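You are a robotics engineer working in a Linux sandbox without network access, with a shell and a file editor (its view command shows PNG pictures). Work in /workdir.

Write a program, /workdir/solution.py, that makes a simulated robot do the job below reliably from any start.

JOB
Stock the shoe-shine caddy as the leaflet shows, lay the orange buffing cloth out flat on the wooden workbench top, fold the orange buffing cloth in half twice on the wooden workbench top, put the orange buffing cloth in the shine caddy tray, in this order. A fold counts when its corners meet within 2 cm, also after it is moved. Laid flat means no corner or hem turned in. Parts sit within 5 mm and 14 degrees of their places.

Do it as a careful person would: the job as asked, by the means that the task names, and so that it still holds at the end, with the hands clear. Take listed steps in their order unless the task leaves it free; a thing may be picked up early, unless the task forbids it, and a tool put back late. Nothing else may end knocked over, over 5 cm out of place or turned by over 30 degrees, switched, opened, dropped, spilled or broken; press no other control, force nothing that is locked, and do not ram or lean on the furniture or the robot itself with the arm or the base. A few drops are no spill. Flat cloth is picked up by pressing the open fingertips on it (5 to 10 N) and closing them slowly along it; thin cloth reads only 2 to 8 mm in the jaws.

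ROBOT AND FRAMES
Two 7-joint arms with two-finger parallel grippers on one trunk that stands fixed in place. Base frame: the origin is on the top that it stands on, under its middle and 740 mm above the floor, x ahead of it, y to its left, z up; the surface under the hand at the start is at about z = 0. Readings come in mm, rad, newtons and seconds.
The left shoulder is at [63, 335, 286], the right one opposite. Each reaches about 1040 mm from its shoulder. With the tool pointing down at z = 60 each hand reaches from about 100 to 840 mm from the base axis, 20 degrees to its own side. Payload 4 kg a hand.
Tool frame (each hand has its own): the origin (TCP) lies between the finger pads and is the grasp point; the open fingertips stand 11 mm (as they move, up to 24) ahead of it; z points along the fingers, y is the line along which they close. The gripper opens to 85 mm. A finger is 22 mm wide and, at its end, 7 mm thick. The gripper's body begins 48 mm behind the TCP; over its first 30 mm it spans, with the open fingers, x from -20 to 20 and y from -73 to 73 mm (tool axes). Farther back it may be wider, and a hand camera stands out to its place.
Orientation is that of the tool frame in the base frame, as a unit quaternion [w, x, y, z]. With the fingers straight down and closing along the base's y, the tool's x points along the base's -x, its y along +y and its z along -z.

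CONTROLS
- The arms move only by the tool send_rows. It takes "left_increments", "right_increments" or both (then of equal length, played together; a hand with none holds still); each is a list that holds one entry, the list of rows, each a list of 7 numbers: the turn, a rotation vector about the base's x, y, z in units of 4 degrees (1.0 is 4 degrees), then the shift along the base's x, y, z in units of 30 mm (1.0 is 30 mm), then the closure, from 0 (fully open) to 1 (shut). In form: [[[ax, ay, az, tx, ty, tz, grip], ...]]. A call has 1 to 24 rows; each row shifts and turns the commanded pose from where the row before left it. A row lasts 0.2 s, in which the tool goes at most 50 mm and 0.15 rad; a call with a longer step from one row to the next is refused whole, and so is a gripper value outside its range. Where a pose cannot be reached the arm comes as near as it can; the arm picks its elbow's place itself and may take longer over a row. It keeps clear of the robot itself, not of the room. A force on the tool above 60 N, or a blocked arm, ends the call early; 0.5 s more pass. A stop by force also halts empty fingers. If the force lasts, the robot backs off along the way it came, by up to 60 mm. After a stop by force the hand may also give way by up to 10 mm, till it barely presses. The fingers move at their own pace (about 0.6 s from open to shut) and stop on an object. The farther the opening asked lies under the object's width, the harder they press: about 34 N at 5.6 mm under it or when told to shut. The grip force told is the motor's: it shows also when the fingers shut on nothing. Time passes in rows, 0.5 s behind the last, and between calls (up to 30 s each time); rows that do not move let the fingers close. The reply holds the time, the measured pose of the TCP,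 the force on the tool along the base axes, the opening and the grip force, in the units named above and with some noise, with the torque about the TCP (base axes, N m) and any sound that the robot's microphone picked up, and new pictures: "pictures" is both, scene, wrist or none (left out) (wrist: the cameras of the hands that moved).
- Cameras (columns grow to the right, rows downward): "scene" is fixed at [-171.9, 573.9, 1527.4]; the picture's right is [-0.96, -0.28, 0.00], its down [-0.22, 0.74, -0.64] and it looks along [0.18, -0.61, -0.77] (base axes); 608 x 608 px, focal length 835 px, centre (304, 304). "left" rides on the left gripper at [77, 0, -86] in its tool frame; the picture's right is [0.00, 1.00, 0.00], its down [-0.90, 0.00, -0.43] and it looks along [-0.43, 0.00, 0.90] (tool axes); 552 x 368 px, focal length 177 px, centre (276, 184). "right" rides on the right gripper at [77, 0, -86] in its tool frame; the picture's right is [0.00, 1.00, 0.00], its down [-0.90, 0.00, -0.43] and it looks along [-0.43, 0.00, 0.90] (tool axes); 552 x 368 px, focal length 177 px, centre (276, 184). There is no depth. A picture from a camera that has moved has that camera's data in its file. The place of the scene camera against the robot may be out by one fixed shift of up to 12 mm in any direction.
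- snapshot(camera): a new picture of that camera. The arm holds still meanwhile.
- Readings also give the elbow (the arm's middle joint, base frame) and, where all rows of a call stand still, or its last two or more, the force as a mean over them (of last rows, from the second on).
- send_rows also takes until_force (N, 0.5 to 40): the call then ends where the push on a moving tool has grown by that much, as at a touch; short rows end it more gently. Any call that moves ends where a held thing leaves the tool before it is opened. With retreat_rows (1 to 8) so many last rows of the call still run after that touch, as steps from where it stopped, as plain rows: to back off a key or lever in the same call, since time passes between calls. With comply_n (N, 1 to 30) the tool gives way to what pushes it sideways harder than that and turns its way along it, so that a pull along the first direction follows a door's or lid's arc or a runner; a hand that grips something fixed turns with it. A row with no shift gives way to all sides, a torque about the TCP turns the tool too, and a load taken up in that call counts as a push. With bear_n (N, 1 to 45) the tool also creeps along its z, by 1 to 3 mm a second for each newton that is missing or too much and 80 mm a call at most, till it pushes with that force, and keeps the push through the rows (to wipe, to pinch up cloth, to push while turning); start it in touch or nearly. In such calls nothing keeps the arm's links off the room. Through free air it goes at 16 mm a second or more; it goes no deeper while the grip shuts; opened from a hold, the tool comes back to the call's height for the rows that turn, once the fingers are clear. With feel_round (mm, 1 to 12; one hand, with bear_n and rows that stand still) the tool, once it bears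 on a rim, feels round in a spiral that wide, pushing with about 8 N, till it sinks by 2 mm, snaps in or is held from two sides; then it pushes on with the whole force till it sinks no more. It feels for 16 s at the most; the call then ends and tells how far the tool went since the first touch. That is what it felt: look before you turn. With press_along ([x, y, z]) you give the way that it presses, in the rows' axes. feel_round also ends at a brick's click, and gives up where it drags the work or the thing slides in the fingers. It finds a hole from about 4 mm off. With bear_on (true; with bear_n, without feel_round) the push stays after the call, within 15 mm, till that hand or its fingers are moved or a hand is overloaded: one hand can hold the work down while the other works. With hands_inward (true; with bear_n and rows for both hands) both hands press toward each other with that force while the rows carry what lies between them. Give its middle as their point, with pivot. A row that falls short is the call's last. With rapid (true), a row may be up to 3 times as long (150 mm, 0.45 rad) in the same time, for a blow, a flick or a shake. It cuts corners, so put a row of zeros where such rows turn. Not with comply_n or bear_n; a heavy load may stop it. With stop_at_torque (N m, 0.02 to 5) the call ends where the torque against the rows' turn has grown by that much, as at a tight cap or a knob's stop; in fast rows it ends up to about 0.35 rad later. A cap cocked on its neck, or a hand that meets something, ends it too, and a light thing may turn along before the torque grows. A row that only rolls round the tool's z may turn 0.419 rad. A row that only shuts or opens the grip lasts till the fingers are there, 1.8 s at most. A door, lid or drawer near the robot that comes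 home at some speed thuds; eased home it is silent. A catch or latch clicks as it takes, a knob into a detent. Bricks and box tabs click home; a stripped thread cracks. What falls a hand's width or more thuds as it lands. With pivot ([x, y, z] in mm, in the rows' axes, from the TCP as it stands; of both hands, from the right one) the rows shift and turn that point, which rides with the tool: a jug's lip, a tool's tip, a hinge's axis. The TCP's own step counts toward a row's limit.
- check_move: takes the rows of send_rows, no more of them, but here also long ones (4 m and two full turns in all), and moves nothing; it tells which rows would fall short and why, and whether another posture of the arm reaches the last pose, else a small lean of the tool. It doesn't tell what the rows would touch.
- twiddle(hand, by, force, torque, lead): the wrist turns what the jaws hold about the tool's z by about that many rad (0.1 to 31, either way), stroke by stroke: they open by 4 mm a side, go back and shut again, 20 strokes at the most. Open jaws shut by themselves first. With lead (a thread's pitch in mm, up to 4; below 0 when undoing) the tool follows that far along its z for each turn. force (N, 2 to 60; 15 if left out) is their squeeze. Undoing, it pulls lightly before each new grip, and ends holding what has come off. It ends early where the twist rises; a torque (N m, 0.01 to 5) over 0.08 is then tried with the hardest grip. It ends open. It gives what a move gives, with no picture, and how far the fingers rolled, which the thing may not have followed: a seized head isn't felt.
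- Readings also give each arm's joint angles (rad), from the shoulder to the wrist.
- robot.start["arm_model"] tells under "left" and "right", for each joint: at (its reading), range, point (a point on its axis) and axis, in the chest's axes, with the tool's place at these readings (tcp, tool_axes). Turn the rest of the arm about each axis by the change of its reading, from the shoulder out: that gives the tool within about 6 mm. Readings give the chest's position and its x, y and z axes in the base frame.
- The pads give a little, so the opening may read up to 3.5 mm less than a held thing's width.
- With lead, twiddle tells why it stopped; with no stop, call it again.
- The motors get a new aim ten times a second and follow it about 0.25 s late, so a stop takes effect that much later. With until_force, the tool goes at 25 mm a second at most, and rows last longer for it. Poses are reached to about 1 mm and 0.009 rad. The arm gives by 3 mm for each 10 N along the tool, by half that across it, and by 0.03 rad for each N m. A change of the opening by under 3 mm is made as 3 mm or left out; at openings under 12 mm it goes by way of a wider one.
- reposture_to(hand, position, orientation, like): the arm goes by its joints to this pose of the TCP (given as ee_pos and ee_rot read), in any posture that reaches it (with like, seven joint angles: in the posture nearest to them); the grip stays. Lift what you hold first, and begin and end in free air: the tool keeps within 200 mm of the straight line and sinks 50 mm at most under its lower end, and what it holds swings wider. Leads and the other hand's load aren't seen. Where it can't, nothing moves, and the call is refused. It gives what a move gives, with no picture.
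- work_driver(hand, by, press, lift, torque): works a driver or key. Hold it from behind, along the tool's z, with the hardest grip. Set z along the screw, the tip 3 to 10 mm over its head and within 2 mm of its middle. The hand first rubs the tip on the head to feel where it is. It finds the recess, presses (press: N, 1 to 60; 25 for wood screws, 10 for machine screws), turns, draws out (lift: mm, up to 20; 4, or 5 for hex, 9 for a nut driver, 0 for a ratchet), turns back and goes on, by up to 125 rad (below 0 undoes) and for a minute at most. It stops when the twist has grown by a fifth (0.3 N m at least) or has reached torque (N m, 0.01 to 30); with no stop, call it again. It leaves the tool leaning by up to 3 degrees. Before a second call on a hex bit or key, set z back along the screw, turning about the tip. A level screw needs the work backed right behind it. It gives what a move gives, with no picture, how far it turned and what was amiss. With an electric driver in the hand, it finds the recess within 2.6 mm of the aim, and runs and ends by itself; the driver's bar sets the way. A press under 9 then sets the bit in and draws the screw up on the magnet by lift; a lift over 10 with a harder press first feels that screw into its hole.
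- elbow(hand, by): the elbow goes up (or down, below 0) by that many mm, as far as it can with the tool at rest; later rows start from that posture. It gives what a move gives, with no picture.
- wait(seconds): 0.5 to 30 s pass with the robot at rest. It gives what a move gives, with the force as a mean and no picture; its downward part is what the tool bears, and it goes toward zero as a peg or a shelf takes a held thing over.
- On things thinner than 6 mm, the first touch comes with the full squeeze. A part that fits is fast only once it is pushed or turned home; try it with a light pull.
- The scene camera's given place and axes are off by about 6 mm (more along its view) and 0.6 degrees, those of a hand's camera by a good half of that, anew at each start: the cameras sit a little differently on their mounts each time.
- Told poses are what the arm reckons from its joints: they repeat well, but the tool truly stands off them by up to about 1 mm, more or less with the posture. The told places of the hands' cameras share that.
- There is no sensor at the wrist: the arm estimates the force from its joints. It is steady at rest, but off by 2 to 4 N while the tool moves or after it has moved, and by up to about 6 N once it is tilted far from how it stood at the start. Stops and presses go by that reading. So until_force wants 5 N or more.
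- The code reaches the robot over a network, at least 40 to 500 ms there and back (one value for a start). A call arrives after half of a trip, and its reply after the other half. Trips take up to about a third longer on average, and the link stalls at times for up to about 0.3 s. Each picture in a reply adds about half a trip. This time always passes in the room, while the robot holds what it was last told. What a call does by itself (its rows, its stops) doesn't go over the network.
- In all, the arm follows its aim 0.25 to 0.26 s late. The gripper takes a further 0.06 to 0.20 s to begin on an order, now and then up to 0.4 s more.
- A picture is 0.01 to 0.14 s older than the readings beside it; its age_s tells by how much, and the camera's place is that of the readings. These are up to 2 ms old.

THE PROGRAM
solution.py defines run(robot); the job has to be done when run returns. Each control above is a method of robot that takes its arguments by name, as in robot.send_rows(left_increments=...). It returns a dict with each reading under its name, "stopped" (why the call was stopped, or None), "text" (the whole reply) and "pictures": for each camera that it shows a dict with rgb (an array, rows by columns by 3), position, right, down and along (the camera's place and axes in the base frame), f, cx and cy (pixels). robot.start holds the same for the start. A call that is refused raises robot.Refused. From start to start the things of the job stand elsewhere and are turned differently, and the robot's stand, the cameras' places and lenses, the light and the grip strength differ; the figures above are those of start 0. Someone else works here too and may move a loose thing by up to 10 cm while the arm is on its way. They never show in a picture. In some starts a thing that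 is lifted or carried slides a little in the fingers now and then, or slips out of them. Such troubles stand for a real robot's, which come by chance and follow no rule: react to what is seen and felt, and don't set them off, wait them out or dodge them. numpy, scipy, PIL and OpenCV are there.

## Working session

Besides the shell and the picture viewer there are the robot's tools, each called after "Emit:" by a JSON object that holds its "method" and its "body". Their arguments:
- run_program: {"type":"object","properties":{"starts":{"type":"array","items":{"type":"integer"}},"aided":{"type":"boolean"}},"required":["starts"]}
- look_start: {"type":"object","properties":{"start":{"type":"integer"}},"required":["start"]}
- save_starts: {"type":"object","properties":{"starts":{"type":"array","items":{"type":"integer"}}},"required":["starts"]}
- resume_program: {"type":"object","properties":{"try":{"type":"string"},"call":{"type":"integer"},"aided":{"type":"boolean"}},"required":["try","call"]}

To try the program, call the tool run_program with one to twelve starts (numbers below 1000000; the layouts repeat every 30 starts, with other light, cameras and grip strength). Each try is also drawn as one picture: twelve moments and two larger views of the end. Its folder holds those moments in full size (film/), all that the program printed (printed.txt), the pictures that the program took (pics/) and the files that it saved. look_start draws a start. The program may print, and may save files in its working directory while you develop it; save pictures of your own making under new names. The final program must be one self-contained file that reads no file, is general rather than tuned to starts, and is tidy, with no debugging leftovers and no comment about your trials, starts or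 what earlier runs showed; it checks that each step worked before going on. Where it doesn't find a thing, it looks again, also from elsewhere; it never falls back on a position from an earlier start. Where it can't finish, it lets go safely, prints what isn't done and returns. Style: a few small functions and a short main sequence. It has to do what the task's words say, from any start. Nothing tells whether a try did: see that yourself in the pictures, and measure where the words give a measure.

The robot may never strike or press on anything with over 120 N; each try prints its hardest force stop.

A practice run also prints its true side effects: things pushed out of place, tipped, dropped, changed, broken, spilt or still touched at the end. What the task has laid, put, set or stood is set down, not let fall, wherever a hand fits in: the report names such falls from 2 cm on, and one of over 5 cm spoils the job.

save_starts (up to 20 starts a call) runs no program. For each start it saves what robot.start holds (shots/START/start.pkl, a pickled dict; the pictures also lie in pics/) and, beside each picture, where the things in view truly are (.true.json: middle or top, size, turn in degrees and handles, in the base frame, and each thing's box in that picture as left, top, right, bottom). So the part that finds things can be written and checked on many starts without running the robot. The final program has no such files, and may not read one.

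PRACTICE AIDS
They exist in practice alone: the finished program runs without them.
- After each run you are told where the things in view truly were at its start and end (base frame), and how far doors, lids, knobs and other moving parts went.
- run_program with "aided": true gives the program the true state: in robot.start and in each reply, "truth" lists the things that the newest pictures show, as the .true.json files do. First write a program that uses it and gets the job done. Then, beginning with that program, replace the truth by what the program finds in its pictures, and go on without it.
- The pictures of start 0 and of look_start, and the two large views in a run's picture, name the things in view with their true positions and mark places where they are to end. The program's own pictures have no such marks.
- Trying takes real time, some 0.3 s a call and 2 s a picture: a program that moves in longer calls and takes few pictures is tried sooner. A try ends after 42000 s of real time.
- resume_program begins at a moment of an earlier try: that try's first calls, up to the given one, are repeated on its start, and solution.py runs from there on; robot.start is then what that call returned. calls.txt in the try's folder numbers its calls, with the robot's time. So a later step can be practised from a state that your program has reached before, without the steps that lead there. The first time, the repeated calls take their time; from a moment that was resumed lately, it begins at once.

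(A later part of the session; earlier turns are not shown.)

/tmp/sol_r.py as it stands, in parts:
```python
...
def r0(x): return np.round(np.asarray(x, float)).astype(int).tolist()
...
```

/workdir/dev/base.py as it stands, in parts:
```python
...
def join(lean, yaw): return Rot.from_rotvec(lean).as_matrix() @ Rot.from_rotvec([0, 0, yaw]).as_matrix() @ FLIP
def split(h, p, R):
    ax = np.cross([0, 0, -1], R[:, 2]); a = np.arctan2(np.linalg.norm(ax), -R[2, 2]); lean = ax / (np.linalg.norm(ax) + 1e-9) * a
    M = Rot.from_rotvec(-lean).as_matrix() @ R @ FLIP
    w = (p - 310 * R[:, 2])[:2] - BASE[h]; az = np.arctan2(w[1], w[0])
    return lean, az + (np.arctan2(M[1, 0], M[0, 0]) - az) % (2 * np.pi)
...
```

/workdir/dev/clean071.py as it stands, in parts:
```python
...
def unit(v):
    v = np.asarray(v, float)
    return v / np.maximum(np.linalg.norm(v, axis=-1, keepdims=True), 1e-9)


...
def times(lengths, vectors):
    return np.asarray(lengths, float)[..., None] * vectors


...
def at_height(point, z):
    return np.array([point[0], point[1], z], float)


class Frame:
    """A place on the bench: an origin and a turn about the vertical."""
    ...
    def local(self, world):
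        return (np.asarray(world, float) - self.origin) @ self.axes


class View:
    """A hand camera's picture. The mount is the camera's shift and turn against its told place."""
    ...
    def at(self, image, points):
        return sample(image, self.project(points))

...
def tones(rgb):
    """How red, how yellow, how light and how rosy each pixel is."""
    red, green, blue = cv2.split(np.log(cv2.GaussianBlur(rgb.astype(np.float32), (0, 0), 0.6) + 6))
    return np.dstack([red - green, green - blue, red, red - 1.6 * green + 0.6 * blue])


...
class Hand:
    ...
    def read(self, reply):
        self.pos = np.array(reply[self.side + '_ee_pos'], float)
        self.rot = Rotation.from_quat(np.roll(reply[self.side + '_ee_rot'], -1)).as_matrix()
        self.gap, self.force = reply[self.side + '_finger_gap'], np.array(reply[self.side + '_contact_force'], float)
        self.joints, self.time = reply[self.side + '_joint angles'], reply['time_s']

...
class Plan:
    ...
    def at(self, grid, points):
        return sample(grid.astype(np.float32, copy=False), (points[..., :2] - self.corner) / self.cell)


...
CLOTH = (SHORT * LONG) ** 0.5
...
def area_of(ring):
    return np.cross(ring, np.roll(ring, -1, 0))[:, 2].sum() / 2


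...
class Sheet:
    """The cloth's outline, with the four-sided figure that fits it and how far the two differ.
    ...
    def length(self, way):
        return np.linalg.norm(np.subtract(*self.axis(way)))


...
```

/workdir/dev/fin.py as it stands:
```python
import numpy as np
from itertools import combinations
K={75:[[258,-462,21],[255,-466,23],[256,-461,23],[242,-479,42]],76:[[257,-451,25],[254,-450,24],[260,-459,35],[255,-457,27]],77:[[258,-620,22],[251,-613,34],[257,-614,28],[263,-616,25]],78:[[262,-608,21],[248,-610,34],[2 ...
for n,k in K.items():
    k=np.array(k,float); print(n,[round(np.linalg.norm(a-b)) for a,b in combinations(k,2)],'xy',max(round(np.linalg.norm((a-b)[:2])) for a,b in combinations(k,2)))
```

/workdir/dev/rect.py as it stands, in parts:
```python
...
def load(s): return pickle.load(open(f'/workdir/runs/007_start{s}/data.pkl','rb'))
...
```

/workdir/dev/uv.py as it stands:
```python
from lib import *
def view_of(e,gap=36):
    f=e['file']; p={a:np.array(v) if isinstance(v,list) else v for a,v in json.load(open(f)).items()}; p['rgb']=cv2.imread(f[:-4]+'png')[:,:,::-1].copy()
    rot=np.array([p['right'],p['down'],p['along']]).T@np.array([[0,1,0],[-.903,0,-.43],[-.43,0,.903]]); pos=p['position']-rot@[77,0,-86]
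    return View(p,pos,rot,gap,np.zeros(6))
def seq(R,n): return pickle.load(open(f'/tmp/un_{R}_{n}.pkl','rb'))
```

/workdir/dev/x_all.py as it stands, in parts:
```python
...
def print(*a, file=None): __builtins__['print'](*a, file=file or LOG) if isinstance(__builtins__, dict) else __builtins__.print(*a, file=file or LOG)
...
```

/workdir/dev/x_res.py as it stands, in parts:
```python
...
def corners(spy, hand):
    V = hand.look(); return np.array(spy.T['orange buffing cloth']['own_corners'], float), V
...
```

View /workdir/view/g.png

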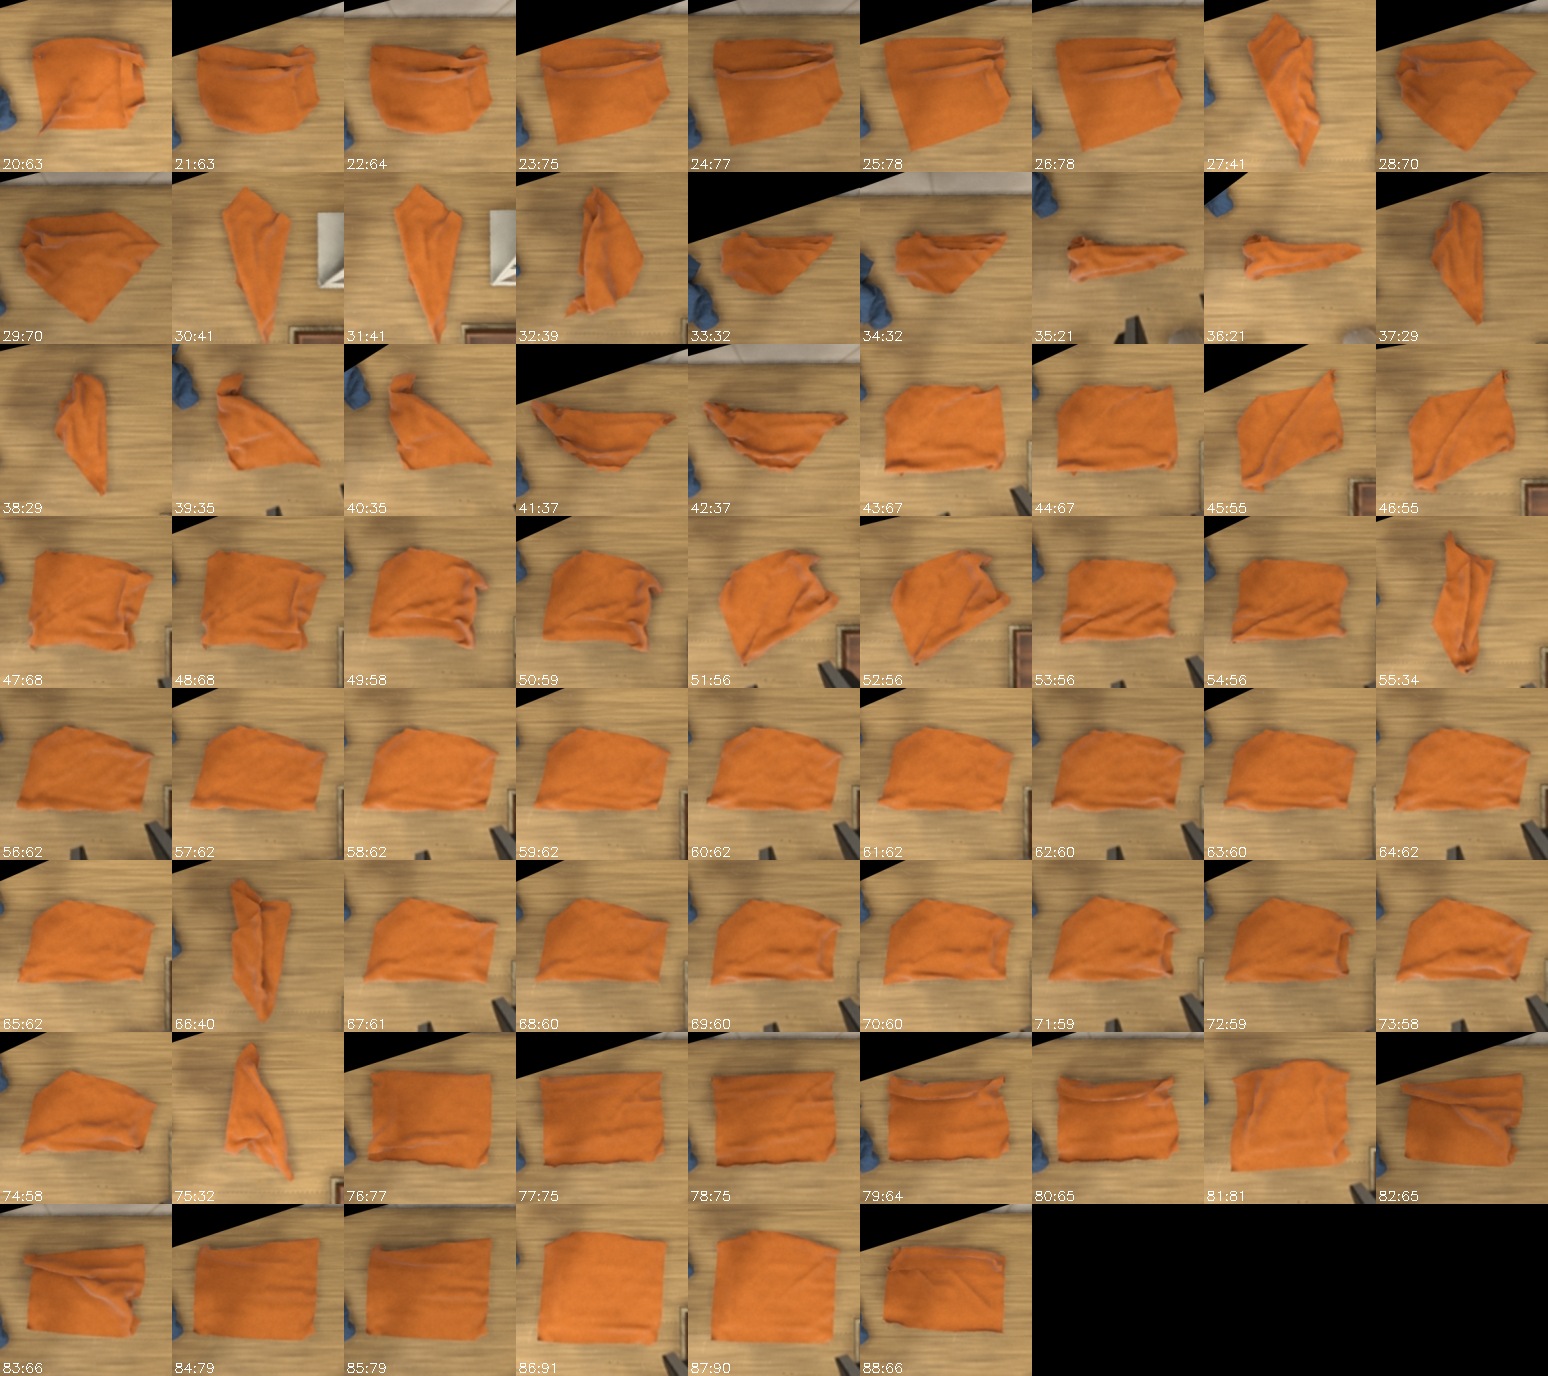

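```bash
cd /workdir/dev; cat > a92.py <<'E'
from uv import *
exec(open('fin.py').read().split('for n,k')[0])
C=[]
for n,k in K.items():
    D=seq('071',n); e=D[-1]; C.append((f'{n}',view_of(e),Sheet(e['ring']),np.array(k,float),24))
    i=max(j for j,e in enumerate(D) if area_of(e['ring'])/CLOTH**2>.4)
for run in ('057','058','059'):
  for d in sorted(glob.glob(f'/workdir/runs/{run}_start*')):
    try: D,mount,wood,cad=pickle.load(open(d+'/data.pkl','rb'))
    except Exception: continue
    for e in D:
        if e['tag'] in('f3','f2') and np.ptp(e['K'],axis=0).max()<60: C.append((d.split('start')[-1]+e['tag'],View(*e['views'][0],mount),Sheet(e['ring']),e['K'],24 if e['tag']=='f3' else 3))
def profile(view,S,k,z):
    c=S.corners[k]; a,b=unit(S.corners[[k-1,k-3]]-c); out=[]
    for along,inward in ((a,b),(b,a)):
        slope,u,v=np.meshgrid(np.linspace(-.12,.12,9),np.arange(0,34.),np.arange(22,70,2.),indexing='ij')
        L=view.at(view.tones[...,2].copy(),at_height(c,z)+times(v,along)+times(u+slope*(v-15),inward))
        g=np.median(L[:,3:]-L[:,:-3],axis=2).max(0); out.append(g)
    return np.array(out),a,b
if __name__=='__main__':
  for name,view,S,k4,z in C:
    k=np.linalg.norm(S.corners-k4.mean(0),axis=1).argmin(); P,a,b=profile(view,S,k,z); top=k4[:,2].argmax()
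    print(name.ljust(5),'xy',max(round(np.linalg.norm((p-q)[:2])) for p,q in combinations(k4,2)),*[f"| {round((k4@w)[top]-(k4@w).min()):2d}: "+' '.join(f'{round(100*x):2d}' for x in p[2:24:2]) for p,w in zip(P,(b,a))])
E
python3 a92.py
```

```text
75    xy 23 | 17: 17 10  4  1  0  0  0  0  0  0  0 | 18: 16  9  4  2  1  0  0  0  0 -1 -1
76    xy 11 |  0: 18  3  1  0  0  0  0  0  0 -1 -1 |  9: 25  9  2  0  0  0  0  0  0  0  1
77    xy 12 |  7: 26 23 15  5  1  1  1  0  0  0  0 | 12: 16  8  5  3  1  2  1  0  0  0  0
78    xy 17 |  8: 19 23 21  9  0  0  0  0  0  1  1 | 14: 10  4  5  5  2  1  1  0  0  0  0
79    xy 24 | 14: 18 21 21 10  1  1  1  1  0  1  0 | 20: 16  5  4  3  3  2  2  2  1  0  0
80    xy 13 |  2: 20  7  2  1  0  0  0  0  0  0  0 | 13: 14  8  6  5  2  1  1  1  1  0  0
82    xy 6 |  0: 21 21 11  1  0  0 -1  0  0  0 -1 |  5: 27 15  2  1  1  1  1  1  1  1  1
83    xy 21 | 21: 19  4  4  5  6  7  8  3  1  1  1 |  7: 14  6  2  1  2  2  1  1  1  2  1
84    xy 14 |  2: 23 14  4  1 -1 -1 -1 -1 -1 -1 -1 | 14: 17  9  4  2  2  1  1  1  0  0  1
85    xy 21 |  7: 10  7  6  1  1  1  1  1  1  1  0 |  0:  9  2  0  0  0  0  0  0  0  0  0
86    xy 13 |  1: 16  3  0  0  0  0  0  0  0  0  0 |  8: 23 10  3  1  1  0  0  0  0  1  1
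33f2  xy 15 | 11: 14 11 10  5  2  1  0  0  0  1  1 |  2: 13  6  2  1  1  1  0  0  0  0  0
33f3  xy 9 |  8: 19 14  9  3  1  1  0  0  0  0  0 |  6: 13  5  2  1  2  1  0  0  0  0  1
34f2  xy 10 |  7: 14 11 10  2  1  0  0  0  0  0  0 |  0: 18  5  1  1  1  0  0  0  0  0  0
34f3  xy 7 |  7: 11  8  4  1  1  0  0  0  0 -1  0 |  0: 14  4  1  1  1  1  0  0  0  1  0
36f2  xy 6 |  4: 15 11  4  2  1  1  1  1  0  0  0 |  0: 13  8  2  0 -1 -2 -2 -1 -1  0  0
36f3  xy 4 |  4:  4  4  4  2  3  3  3  2  2  2  1 |  1:  8  5  3  4  4  2  1  1  2  1  0
8f2   xy 10 |  0: 14  7  2  0  1  0  0  0  1  1  1 |  2: 15 10  4  1  1  1  1  1  1  1  1
8f3   xy 8 |  1: 15  4  1 -1 -1  0  0  0  0  0  0 |  1: 19  7  2  1  0  0  0  1  1  1  1
35f2  xy 73 |  6: 12 10  6  2  1  0  0  0  0  0  1 |  0: 12  4  2  2  2  1  1  0  0  0  0
37f2  xy 73 |  0:  8  6  3  2  2  1  1  1  0  0  1 | 26: 21 14  3  0 -2 -3  0  7  9 12 13
43f2  xy 9 |  1: 11 10  5  2  1  1  1  0  0  0  1 |  8: 11 11  9  4  1  0  0  0  0  0  0
43f3  xy 10 |  5: 20 12  4  2  1  0  0  0  0  0  0 | 10: 10  7  4  2  1  0  0  0  0  0  0
44f2  xy 7 |  2: 12  5  2  1  1  1  0  1  0  0  0 |  2: 16  7  1  1  1  1  1  1  1  1  1
44f3  xy 7 |  0: 11  2  0  0  0  0  0  0  0 -1 -1 |  7: 25 11  4  1  1  1  0  0  0  0  0
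45f2  xy 16 |  5: 14 12 11  4  2  1  1  0  0  0  0 |  0: 16  7  1  1  1  1  1  1  1  1  1
45f3  xy 7 |  5: 13  3  2  2  2  1  1  0  0  0  0 |  5: 15  3  0  0  0  0  0  1  1  1  2
45f2  xy 15 |  0:  8  3  2  2  2  3  3  3  3  1 -1 |  4: 11  3  0  0  1  1  1  1  1  1  1
45f3  xy 9 |  9: 17  2  3  3  4  3  3  3  2  1 -1 |  1: 18  3  0  0  0  0  0  1  0  0  0
46f2  xy 13 |  5: 14  5  2  1  0  0  0  0  0  0  1 | 12:  9 11 11  7  2  1  1  1  0  0 -1
46f3  xy 17 |  3: 27 15  3  2  1  1  0  0  0  0  0 |  9: 21  7  3  2  2  0  0  0  0  0  0
47f2  xy 10 |  5: 11  8  3  2  1  0  0  0  0  0  0 |  0: 16  7  1  1  1  1  0  0  0  0  0
47f3  xy 8 |  8: 14  3  2  2  2  1  0  0  0  0  0 |  1: 21  5  1  1  1  1  0  0  0 -1  0
48f2  xy 6 |  6: 12 10  5  1  2  1  0  0  0  0  0 |  2: 20 18  4  2  1  1  0  0  0  1  1
48f3  xy 11 | 10: 21 22 21 12  1  0  0  0  0  0  0 |  7: 25 13  6  4  2  2  0  0  0  0  0
52f2  xy 10 |  9: 15 14 13  9  3  1  1  1  0  0  0 |  6:  8  7  3  2  1  0 -1 -1  0  0  0
52f3  xy 3 |  1: 18  7  2  0  0  0  0  0 -1 -1 -1 |  2: 15  6  2  0  0  0  0  0  0  0  0
54f2  xy 14 |  6: 11  5  2  2  1  1  1  1  1  0 -1 |  0: 12  7  3  1  0  0  0  0  0 -1 -1
54f3  xy 12 | 12: 13  4  4  4  4  3  1  0  0  0  0 |  3: 15  3  0  0  0  1  1  1  1  1  1
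62f2  xy 22 |  2:  9  7  4  1  1  1  1  0  0  0  0 |  6: 13 11  5  2  1  1  0  0  0 -1  0
62f3  xy 24 | 17: 15  9  7  4  2  1  0  0  0  0  0 | 20: 16  5  2  2  1  0  0  0  0  0  0
9f2   xy 15 |  3: 12  5  2  2  1  1  1  1  1  0  0 | 15:  5  4  3  2  2  1  1  1  1  1  1
```

```bash
cd /workdir/dev
cat > a93.py <<'E'
from uv import *
def say(S): return f"{S.share:.3f} lack {r0(S.lacking)} bl {S.blunt.max():.0f} rag {S.ragged.max():.0f} diag {r0(431-np.linalg.norm(S.corners[:2]-S.corners[2:],axis=1))}"
for R in ('071',):
  for f in sorted(glob.glob(f'/tmp/un_{R}_*.pkl')):
    D=pickle.load(open(f,'rb')); S=[Sheet(e['ring']) for e in D]
    for i in range(len(D)-1):
        if S[i].share>.93 and .45<S[i+1].share<.52: print(f[-6:-4],say(S[i]),'->',r0(np.sort(S[i+1].sides)),r0(S[i+1].blunt.max()),'last'*all(s.share<.8 for s in S[i+1:]))
for run in ('057','058'):
  for d in sorted(glob.glob(f'/workdir/runs/{run}_start*')):
    try: D,mount,wood,cad=pickle.load(open(d+'/data.pkl','rb'))
    except Exception: continue
    for e in D:
        if e['tag']=='flat': S0=Sheet(e['ring']); o_=e['open']
        if e['tag']=='laid': L=Frame(*e['lane'])
        if e['tag']=='hang': H=e
        if e['tag']=='f1':
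            S1=Sheet(e['ring']); x=L.local(H['K']); o=np.lexsort((x[:,0],x[:,1]>0)); k=L.local(e['K'])[o]
            print(d.split('start')[-1],o_,say(S0),r0((k[0]-k[1])[:2]),r0((k[2]-k[3])[:2]),r0(S1.blunt.max()),'hang z',r0(H['K'][o,2]))
E
python3 a93.py; python3 - <<'E'
import numpy as np
R=np.load('/tmp/R.npy'); g=(R[:,1]<9)&(R[:,7]>.9)&(R[:,4]<14); print(g.sum(),np.percentile(R[g,5],[50,80,90,95,98,100]),np.percentile(R[g,6],[50,80,90,95,98,100]))
print(R[(R[:,7]>.9)&(R[:,5]>=31)&(R[:,6]<18)][:,[0,1,2,4,5,6]].round().astype(int).tolist())
E
```

```text
75 0.940 lack [12, 7, 7, 10] bl 6 rag 4 diag [18, 8] -> [142, 144, 310, 312] 10 
75 0.940 lack [12, 6, 5, 12] bl 10 rag 7 diag [17, 8] -> [143, 144, 311, 316] 5 last
76 0.974 lack [4, 1, 6, 3] bl 7 rag 5 diag [8, 2] -> [144, 146, 322, 323] 15 
76 0.943 lack [10, 7, 4, 11] bl 7 rag 5 diag [23, 0] -> [129, 147, 311, 317] 8 
76 0.955 lack [7, 6, 5, 9] bl 7 rag 6 diag [19, 0] -> [136, 138, 314, 318] 6 
76 0.961 lack [2, 12, 6, 2] bl 9 rag 6 diag [12, 3] -> [145, 146, 312, 316] 5 last
77 0.965 lack [6, 8, 1, 5] bl 7 rag 5 diag [9, 5] -> [156, 157, 290, 298] 6 last
78 0.952 lack [9, 7, 9, 5] bl 5 rag 4 diag [17, 4] -> [143, 144, 317, 319] 6 last
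79 0.960 lack [6, 8, 4, 6] bl 7 rag 4 diag [7, 10] -> [142, 146, 314, 315] 5 
79 0.943 lack [10, 8, 4, 12] bl 7 rag 8 diag [18, 6] -> [152, 158, 287, 300] 7 last
80 0.954 lack [7, 9, 6, 6] bl 5 rag 6 diag [16, 5] -> [143, 146, 312, 318] 7 last
82 0.984 lack [2, 2, 2, 2] bl 6 rag 5 diag [5, 1] -> [140, 154, 313, 324] 19 
82 0.967 lack [6, 2, 4, 9] bl 4 rag 4 diag [3, 11] -> [143, 145, 314, 317] 5 last
83 0.936 lack [7, 7, 13, 12] bl 5 rag 5 diag [10, 18] -> [143, 145, 306, 313] 6 last
84 0.968 lack [5, 3, 4, 7] bl 7 rag 4 diag [10, 4] -> [153, 160, 295, 299] 8 last
85 0.966 lack [6, 0, 5, 8] bl 6 rag 5 diag [6, 8] -> [156, 157, 288, 295] 4 
85 0.944 lack [13, 4, 9, 7] bl 8 rag 5 diag [13, 11] -> [147, 159, 290, 298] 9 last
86 0.977 lack [6, 2, 2, 4] bl 7 rag 5 diag [5, 4] -> [137, 149, 314, 316] 7 last
32 0.98 0.971 lack [0, 5, 9, 4] bl 6 rag 4 diag [3, 10] [-1, -5] [-2, -4] 7 hang z [21, 14, 20, 13]
33 0.99 0.977 lack [5, 5, 2, 2] bl 6 rag 4 diag [7, 3] [-5, 3] [-5, 1] 4 hang z [21, 19, 22, 16]
34 0.98 0.964 lack [5, 4, 6, 7] bl 5 rag 4 diag [6, 10] [-4, -5] [-3, -4] 6 hang z [17, 17, 15, 12]
36 0.98 0.971 lack [10, 3, 1, 4] bl 4 rag 3 diag [6, 7] [1, 1] [-1, -4] 6 hang z [19, 8, 16, 10]
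42 1.0 0.968 lack [5, 5, 6, 3] bl 5 rag 4 diag [9, 5] [-4, 1] [-4, 1] 5 hang z [14, 13, 15, 13]
8 0.98 0.969 lack [3, 7, 5, 3] bl 8 rag 5 diag [10, 3] [0, 0] [0, -4] 9 hang z [21, 12, 19, 13]
35 0.99 0.971 lack [4, 6, 6, 2] bl 5 rag 4 diag [6, 7] [-54, -44] [-8, -2] 10 hang z [15, 20, 17, 14]
37 0.95 0.946 lack [2, 12, 9, 8] bl 6 rag 5 diag [9, 14] [-3, -3] [-1, -9] 9 hang z [15, 12, 14, 10]
43 0.97 0.946 lack [11, 7, 7, 8] bl 7 rag 5 diag [18, 5] [-7, 8] [-3, 2] 7 hang z [12, 8, 14, 10]
44 0.97 0.962 lack [6, 4, 7, 5] bl 5 rag 4 diag [11, 4] [-3, -2] [-2, -4] 5 hang z [18, 13, 18, 12]
45 0.98 0.960 lack [6, 8, 5, 5] bl 9 rag 6 diag [10, 7] [2, 14] [-3, 1] 7 hang z [22, 13, 18, 17]
45 0.98 0.960 lack [7, 6, 6, 3] bl 8 rag 6 diag [6, 10] [-4, 2] [29, 3] 6 hang z [18, 14, 21, 18]
46 0.99 0.970 lack [2, 4, 7, 4] bl 9 rag 7 diag [8, 4] [0, 2] [-3, 1] 6 hang z [20, 20, 19, 15]
47 0.97 0.962 lack [2, 9, 9, 3] bl 7 rag 5 diag [3, 14] [-2, -6] [-5, -6] 6 hang z [13, 8, 13, 9]
47 0.99 0.971 lack [3, 2, 7, 4] bl 6 rag 4 diag [4, 8] [-6, -1] [-14, 10] 5 hang z [17, 12, 16, 15]
48 0.98 0.969 lack [5, 5, 2, 6] bl 7 rag 4 diag [9, 4] [-3, -2] [-1, -5] 7 hang z [16, 14, 20, 13]
52 0.99 0.971 lack [3, 3, 4, 7] bl 7 rag 5 diag [9, 3] [4, -5] [-8, 4] 6 hang z [12, 17, 17, 12]
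54 0.97 0.952 lack [0, 12, 13, 4] bl 9 rag 10 diag [10, 10] [1, 1] [-6, -6] 8 hang z [12, 6, 15, 15]
59 0.98 0.970 lack [7, 3, 2, 7] bl 3 rag 3 diag [8, 5] [-1, 4] [-15, 13] 5 hang z [17, 11, 24, 14]
62 0.99 0.969 lack [3, 5, 5, 4] bl 11 rag 8 diag [9, 4] [-18, -4] [2, 2] 7 hang z [17, 27, 18, 10]
62 0.96 0.942 lack [6, 12, 5, 11] bl 8 rag 6 diag [5, 19] [-6, -6] [-4, -11] 8 hang z [14, 18, 19, 13]
199 [22.   31.   34.   37.   42.04 46.  ] [ 5.06865407  7.0048184   8.12655804  9.09528918 10.84277605 14.63995157]
[[1, 4, 3, 3, 33, 7], [1, 3, 1, 1, 32, 5], [1, 9, 1, 4, 37, 8], [1, 1, 1, 2, 37, 8], [1, 2, 1, 3, 31, 8], [1, 2, 4, 4, 32, 5], [13, 6, 1, 2, 32, 4], [13, 6, 2, 3, 31, 1], [13, 2, 5, 4, 34, 5], [13, 3, 1, 2, 34, 3], [13, 4, 3, 4, 31, 3], [13, 4, 1, 2, 33, 4], [14, 5, 3, 7, 35, 7], [14, 1, 3, 3, 37, 3], [14, 36, 1, 9, 39, 4], [14, 5, 1, 2, 33, 6], [2, 5, 1, 0, 32, 4], [2, 9, 1, 2, 45, 10], [2, 4, 1, 2, 40, 8], [2, 4, 1, 1, 42, 8], [3, 1, 1, 1, 35, 7], [3, 8, 1, 2, 43, 13], [3, 6, 1, 2, 41, 9], [4, 1, 1, 3, 38, 8], [4, 3, 1, 3, 36, 7], [4, 3, 1, 3, 36, 6], [4, 3, 2, 5, 34, 8], [5, 4, 1, 2, 36, 3], [5, 1, 1, 1, 43, 7], [5, 1, 1, 0, 35, 6], [5, 2, 1, 1, 37, 1], [5, 17, 1, 3, 38, 17], [5, 6, 1, 2, 34, 5], [5, 2, 1, 0, 36, 6], [6, 3, 7, 7, 31, 8], [6, 13, 2, 2, 35, 7], [6, 5, 1, 2, 33, 4], [6, 17, 1, 1, 45, 16], [6, 3, 1, 2, 34, 4], [6, 10, 1, 0, 31, 13], [6, 2, 2, 3, 32, 2], [6, 2, 1, 0, 34, 7], [9, 8, 1, 1, 31, 1], [9, 5, 1, 1, 34, 7], [9, 2, 1, 0, 46, 4], [9, 2, 1, 1, 35, 6], [9, 2, 1, 2, 33, 5], [9, 6, 1, 1, 31, 2], [9, 4, 1, 1, 33, 5], [9, 1, 1, 2, 33, 6]]
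```

```bash
cd /workdir/dev; cat > a94.py <<'E'
from uv import *
def one(name,S1,S,k):
    j=np.linalg.norm(S.corners-k.mean(0),axis=1).argmin(); a,b=unit(S.corners[j]-S.corners[[j-1,j-3]]); la,lb=S.length(a),S.length(b)
    if (la>lb)!=(S1.sides.max()>305): a,b=b,a
    k=k[np.argsort(k[:,2])]; r=np.r_[(k[1:]-k[0])@a,(k[1:]-k[0])@b]; print(name,'along2',r0(r[:3]),'hems',r0(r[3:]),'L',r0(S1.sides.max())); return r
if __name__=='__main__':
  exec(open('fin.py').read().split('for n,k')[0]); A=[]
  for n,k in K.items():
    D=seq('071',n); i0=max(j for j,e in enumerate(D) if area_of(e['ring'])/CLOTH**2>.8); r=one(n,Sheet(D[i0+1]['ring']),Sheet(D[-1]['ring']),np.array(k,float))
    if n not in (75,82,84): A.append(r)
  print(np.median(A,0).round(1)); A=[]
  for run in ('057','058'):
    for d in sorted(glob.glob(f'/workdir/runs/{run}_start*')):
      try: D=pickle.load(open(d+'/data.pkl','rb'))[0]
      except Exception: continue
      for e in D:
        if e['tag']=='f1': S1=Sheet(e['ring'])
        if e['tag']=='f2': v=e['V'].get('aside')
        if e['tag']=='f3' and np.ptp(e['K'],axis=0).max()<40:
            r=one(f"{d[-2:]} aside {v}",S1,Sheet(e['ring']),e['K'])
            if d[-2:] not in ('52','54','62'): A.append(r)
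  print(np.median(A,0).round(1))
  for R in ('060','071'):
    o=[]
    for f in sorted(glob.glob(f'/tmp/un_{R}_*.pkl')):
      D=pickle.load(open(f,'rb')); S=[Sheet(e['ring']) for e in D]
      o+=[f'{100*S[i].share:.0f}:{S[i].blunt.max():.0f}/{S[i].ragged.max():.0f}' for i in range(len(D)-1) if D[i]['h']<510 and abs(D[i]['h']-400)>.9 and abs(D[i+1]['h']-400)<1.5]
    print(*o)
E
python3 a94.py
```

```text
75 along2 [-4, 1, -17] hems [-3, -2, -17] L 316
76 along2 [-1, -7, -9] hems [3, 1, 6] L 316
77 along2 [5, -1, -7] hems [-4, -6, -7] L 298
78 along2 [6, -7, -8] hems [-10, 0, -8] L 319
79 along2 [-11, -7, -20] hems [-5, -8, -14] L 300
80 along2 [-2, -6, -13] hems [0, -1, -2] L 318
82 along2 [-2, 3, -1] hems [-3, -5, -6] L 317
83 along2 [3, -6, -4] hems [-3, -13, -21] L 313
84 along2 [3, 4, 2] hems [-1, -6, -14] L 299
85 along2 [-21, -4, -7] hems [2, 1, 4] L 298
86 along2 [-1, -4, -8] hems [-11, 0, -1] L 316
[-1.1 -5.8 -7.9 -3.5 -0.8 -4.7]
33 aside None along2 [-2, 7, 1] hems [1, -1, -7] L 296
34 aside None along2 [3, 4, 4] hems [0, 1, -6] L 316
36 aside None along2 [-2, -2, -4] hems [1, 1, -1] L 294
t8 aside None along2 [-2, 6, 5] hems [-3, -1, -1] L 317
43 aside 12 along2 [-5, -2, -10] hems [3, -3, -2] L 318
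44 aside 12 along2 [2, -3, -5] hems [-1, 0, 0] L 293
45 aside 12 along2 [-3, 3, -2] hems [-1, 1, -4] L 294
45 aside 12 along2 [-1, -2, -1] hems [1, 0, -8] L 294
46 aside 12 along2 [13, 12, 4] hems [11, 10, 8] L 294
47 aside 12 along2 [3, 4, 3] hems [-1, 1, -7] L 316
48 aside 12 along2 [3, -3, -3] hems [-3, -9, -10] L 298
52 aside 12 along2 [0, -2, -1] hems [1, 2, 0] L 296
54 aside 12 along2 [-1, -9, -12] hems [2, 1, -1] L 313
62 aside 12 along2 [6, -4, -11] hems [-3, -3, -20] L 315
[-1.   2.9 -0.8  0.1 -0.1 -4.2]
47:9/7 24:7/5 46:9/7 45:11/7 47:7/5 23:10/7 48:8/6 24:5/3 47:9/7 24:5/3 45:7/5 24:7/4 46:6/7 24:5/3 44:9/7 44:10/7 23:7/5 47:12/8 24:5/4 48:6/5 24:7/5
46:12/8 24:7/4 47:9/7 24:8/6 47:12/8 25:7/4 48:11/9 25:5/3 48:10/8 25:10/6 47:8/6 48:11/9 24:4/2 47:9/8 24:5/3 48:6/5 24:5/4 45:19/15 24:7/5 49:11/8 25:5/4 47:10/8 24:7/5 46:9/8 25:6/4
```

```bash
cd /workdir; ls dev | tr '\n' ' '; wc -l dev/p*.py
```

```text
a41.py a42.py a57.py a58.py a59.py a60.py a61.py a62.py a63.py a64.py a70.py a71.py a72.py a73.py a74.py a75.py a76.py a77.py a80.py a81.py a82.py a83.py a84.py a85.py a86.py a87.py a88.py a89.py a90.py a91.py a92.py a93.py a94.py a_corner.py a_peek.py a_tips.py a_tips2.py a_tips3.py base.py chain.py chain2.py clean060.py clean071.py e1.py e2.py e3.py e4.py e5.py e6.py e7.py e70.py e71.py e72.py e8.py e9.py ed.py emb.py ex.sh fin.py folds.py free.py fs.py grid.py kin.py last.sh lib.py lint.py m2d.py maps.py mk.sh mka.sh mkc.sh mkf.sh mkr.sh mks.sh mock.py mont.py montage.py mounts.pkl old058 old060 old068 old070 old_p1.py old_p2k.py old_p5.py old_p5b.py old_p5c.py old_p5d.py old_p5e.py old_p5f.py old_p5g.py old_p5h.py old_p5i.py old_p5j.py old_p5k.py old_try49.py old_try53.py p0_head.py p1_view.py p2_arm.py p3_find.py p4_stock.py p4b_leaflet.py p5_cloth.py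 p6_main.py pics.py rect.py res.sh rr.py s1.py sees.py seq.py seq2.py show.sh summ.py t_all.py t_cal.py t_close.py t_col.py t_el.py t_exp.py t_f.py t_find.py t_fold.py t_held.py t_held2.py t_held3.py t_held4.py t_ik.py t_lane.py t_leaf.py t_m.py t_m2.py t_map.py t_mask.py t_mast.py t_mock.py t_pick.py t_plan.py t_plan2.py t_post.py t_prof.py t_rec.py t_res.py t_res2.py t_st.py t_stock.py t_why.py tops.py tp.py tt.py tt2.py ug.py un.py us.py uv.py uz.py v42.py x_all.py x_cloth.py x_emb.py x_exp.py x_flat.py x_fold.py x_leaf.py x_note.py x_pin.py x_res.py x_run.py x_s0.py x_spy.py x_stock.py x_truth.py x_try.py x_try_crease.py x_try_whole.py     18 dev/p0_head.py
   177 dev/p1_view.py
   302 dev/p2_arm.py
   352 dev/p3_find.py
   232 dev/p4_stock.py
    59 dev/p4b_leaflet.py
   778 dev/p5_cloth.py
    45 dev/p6_main.py
    13 dev/pics.py
  1976 total
```

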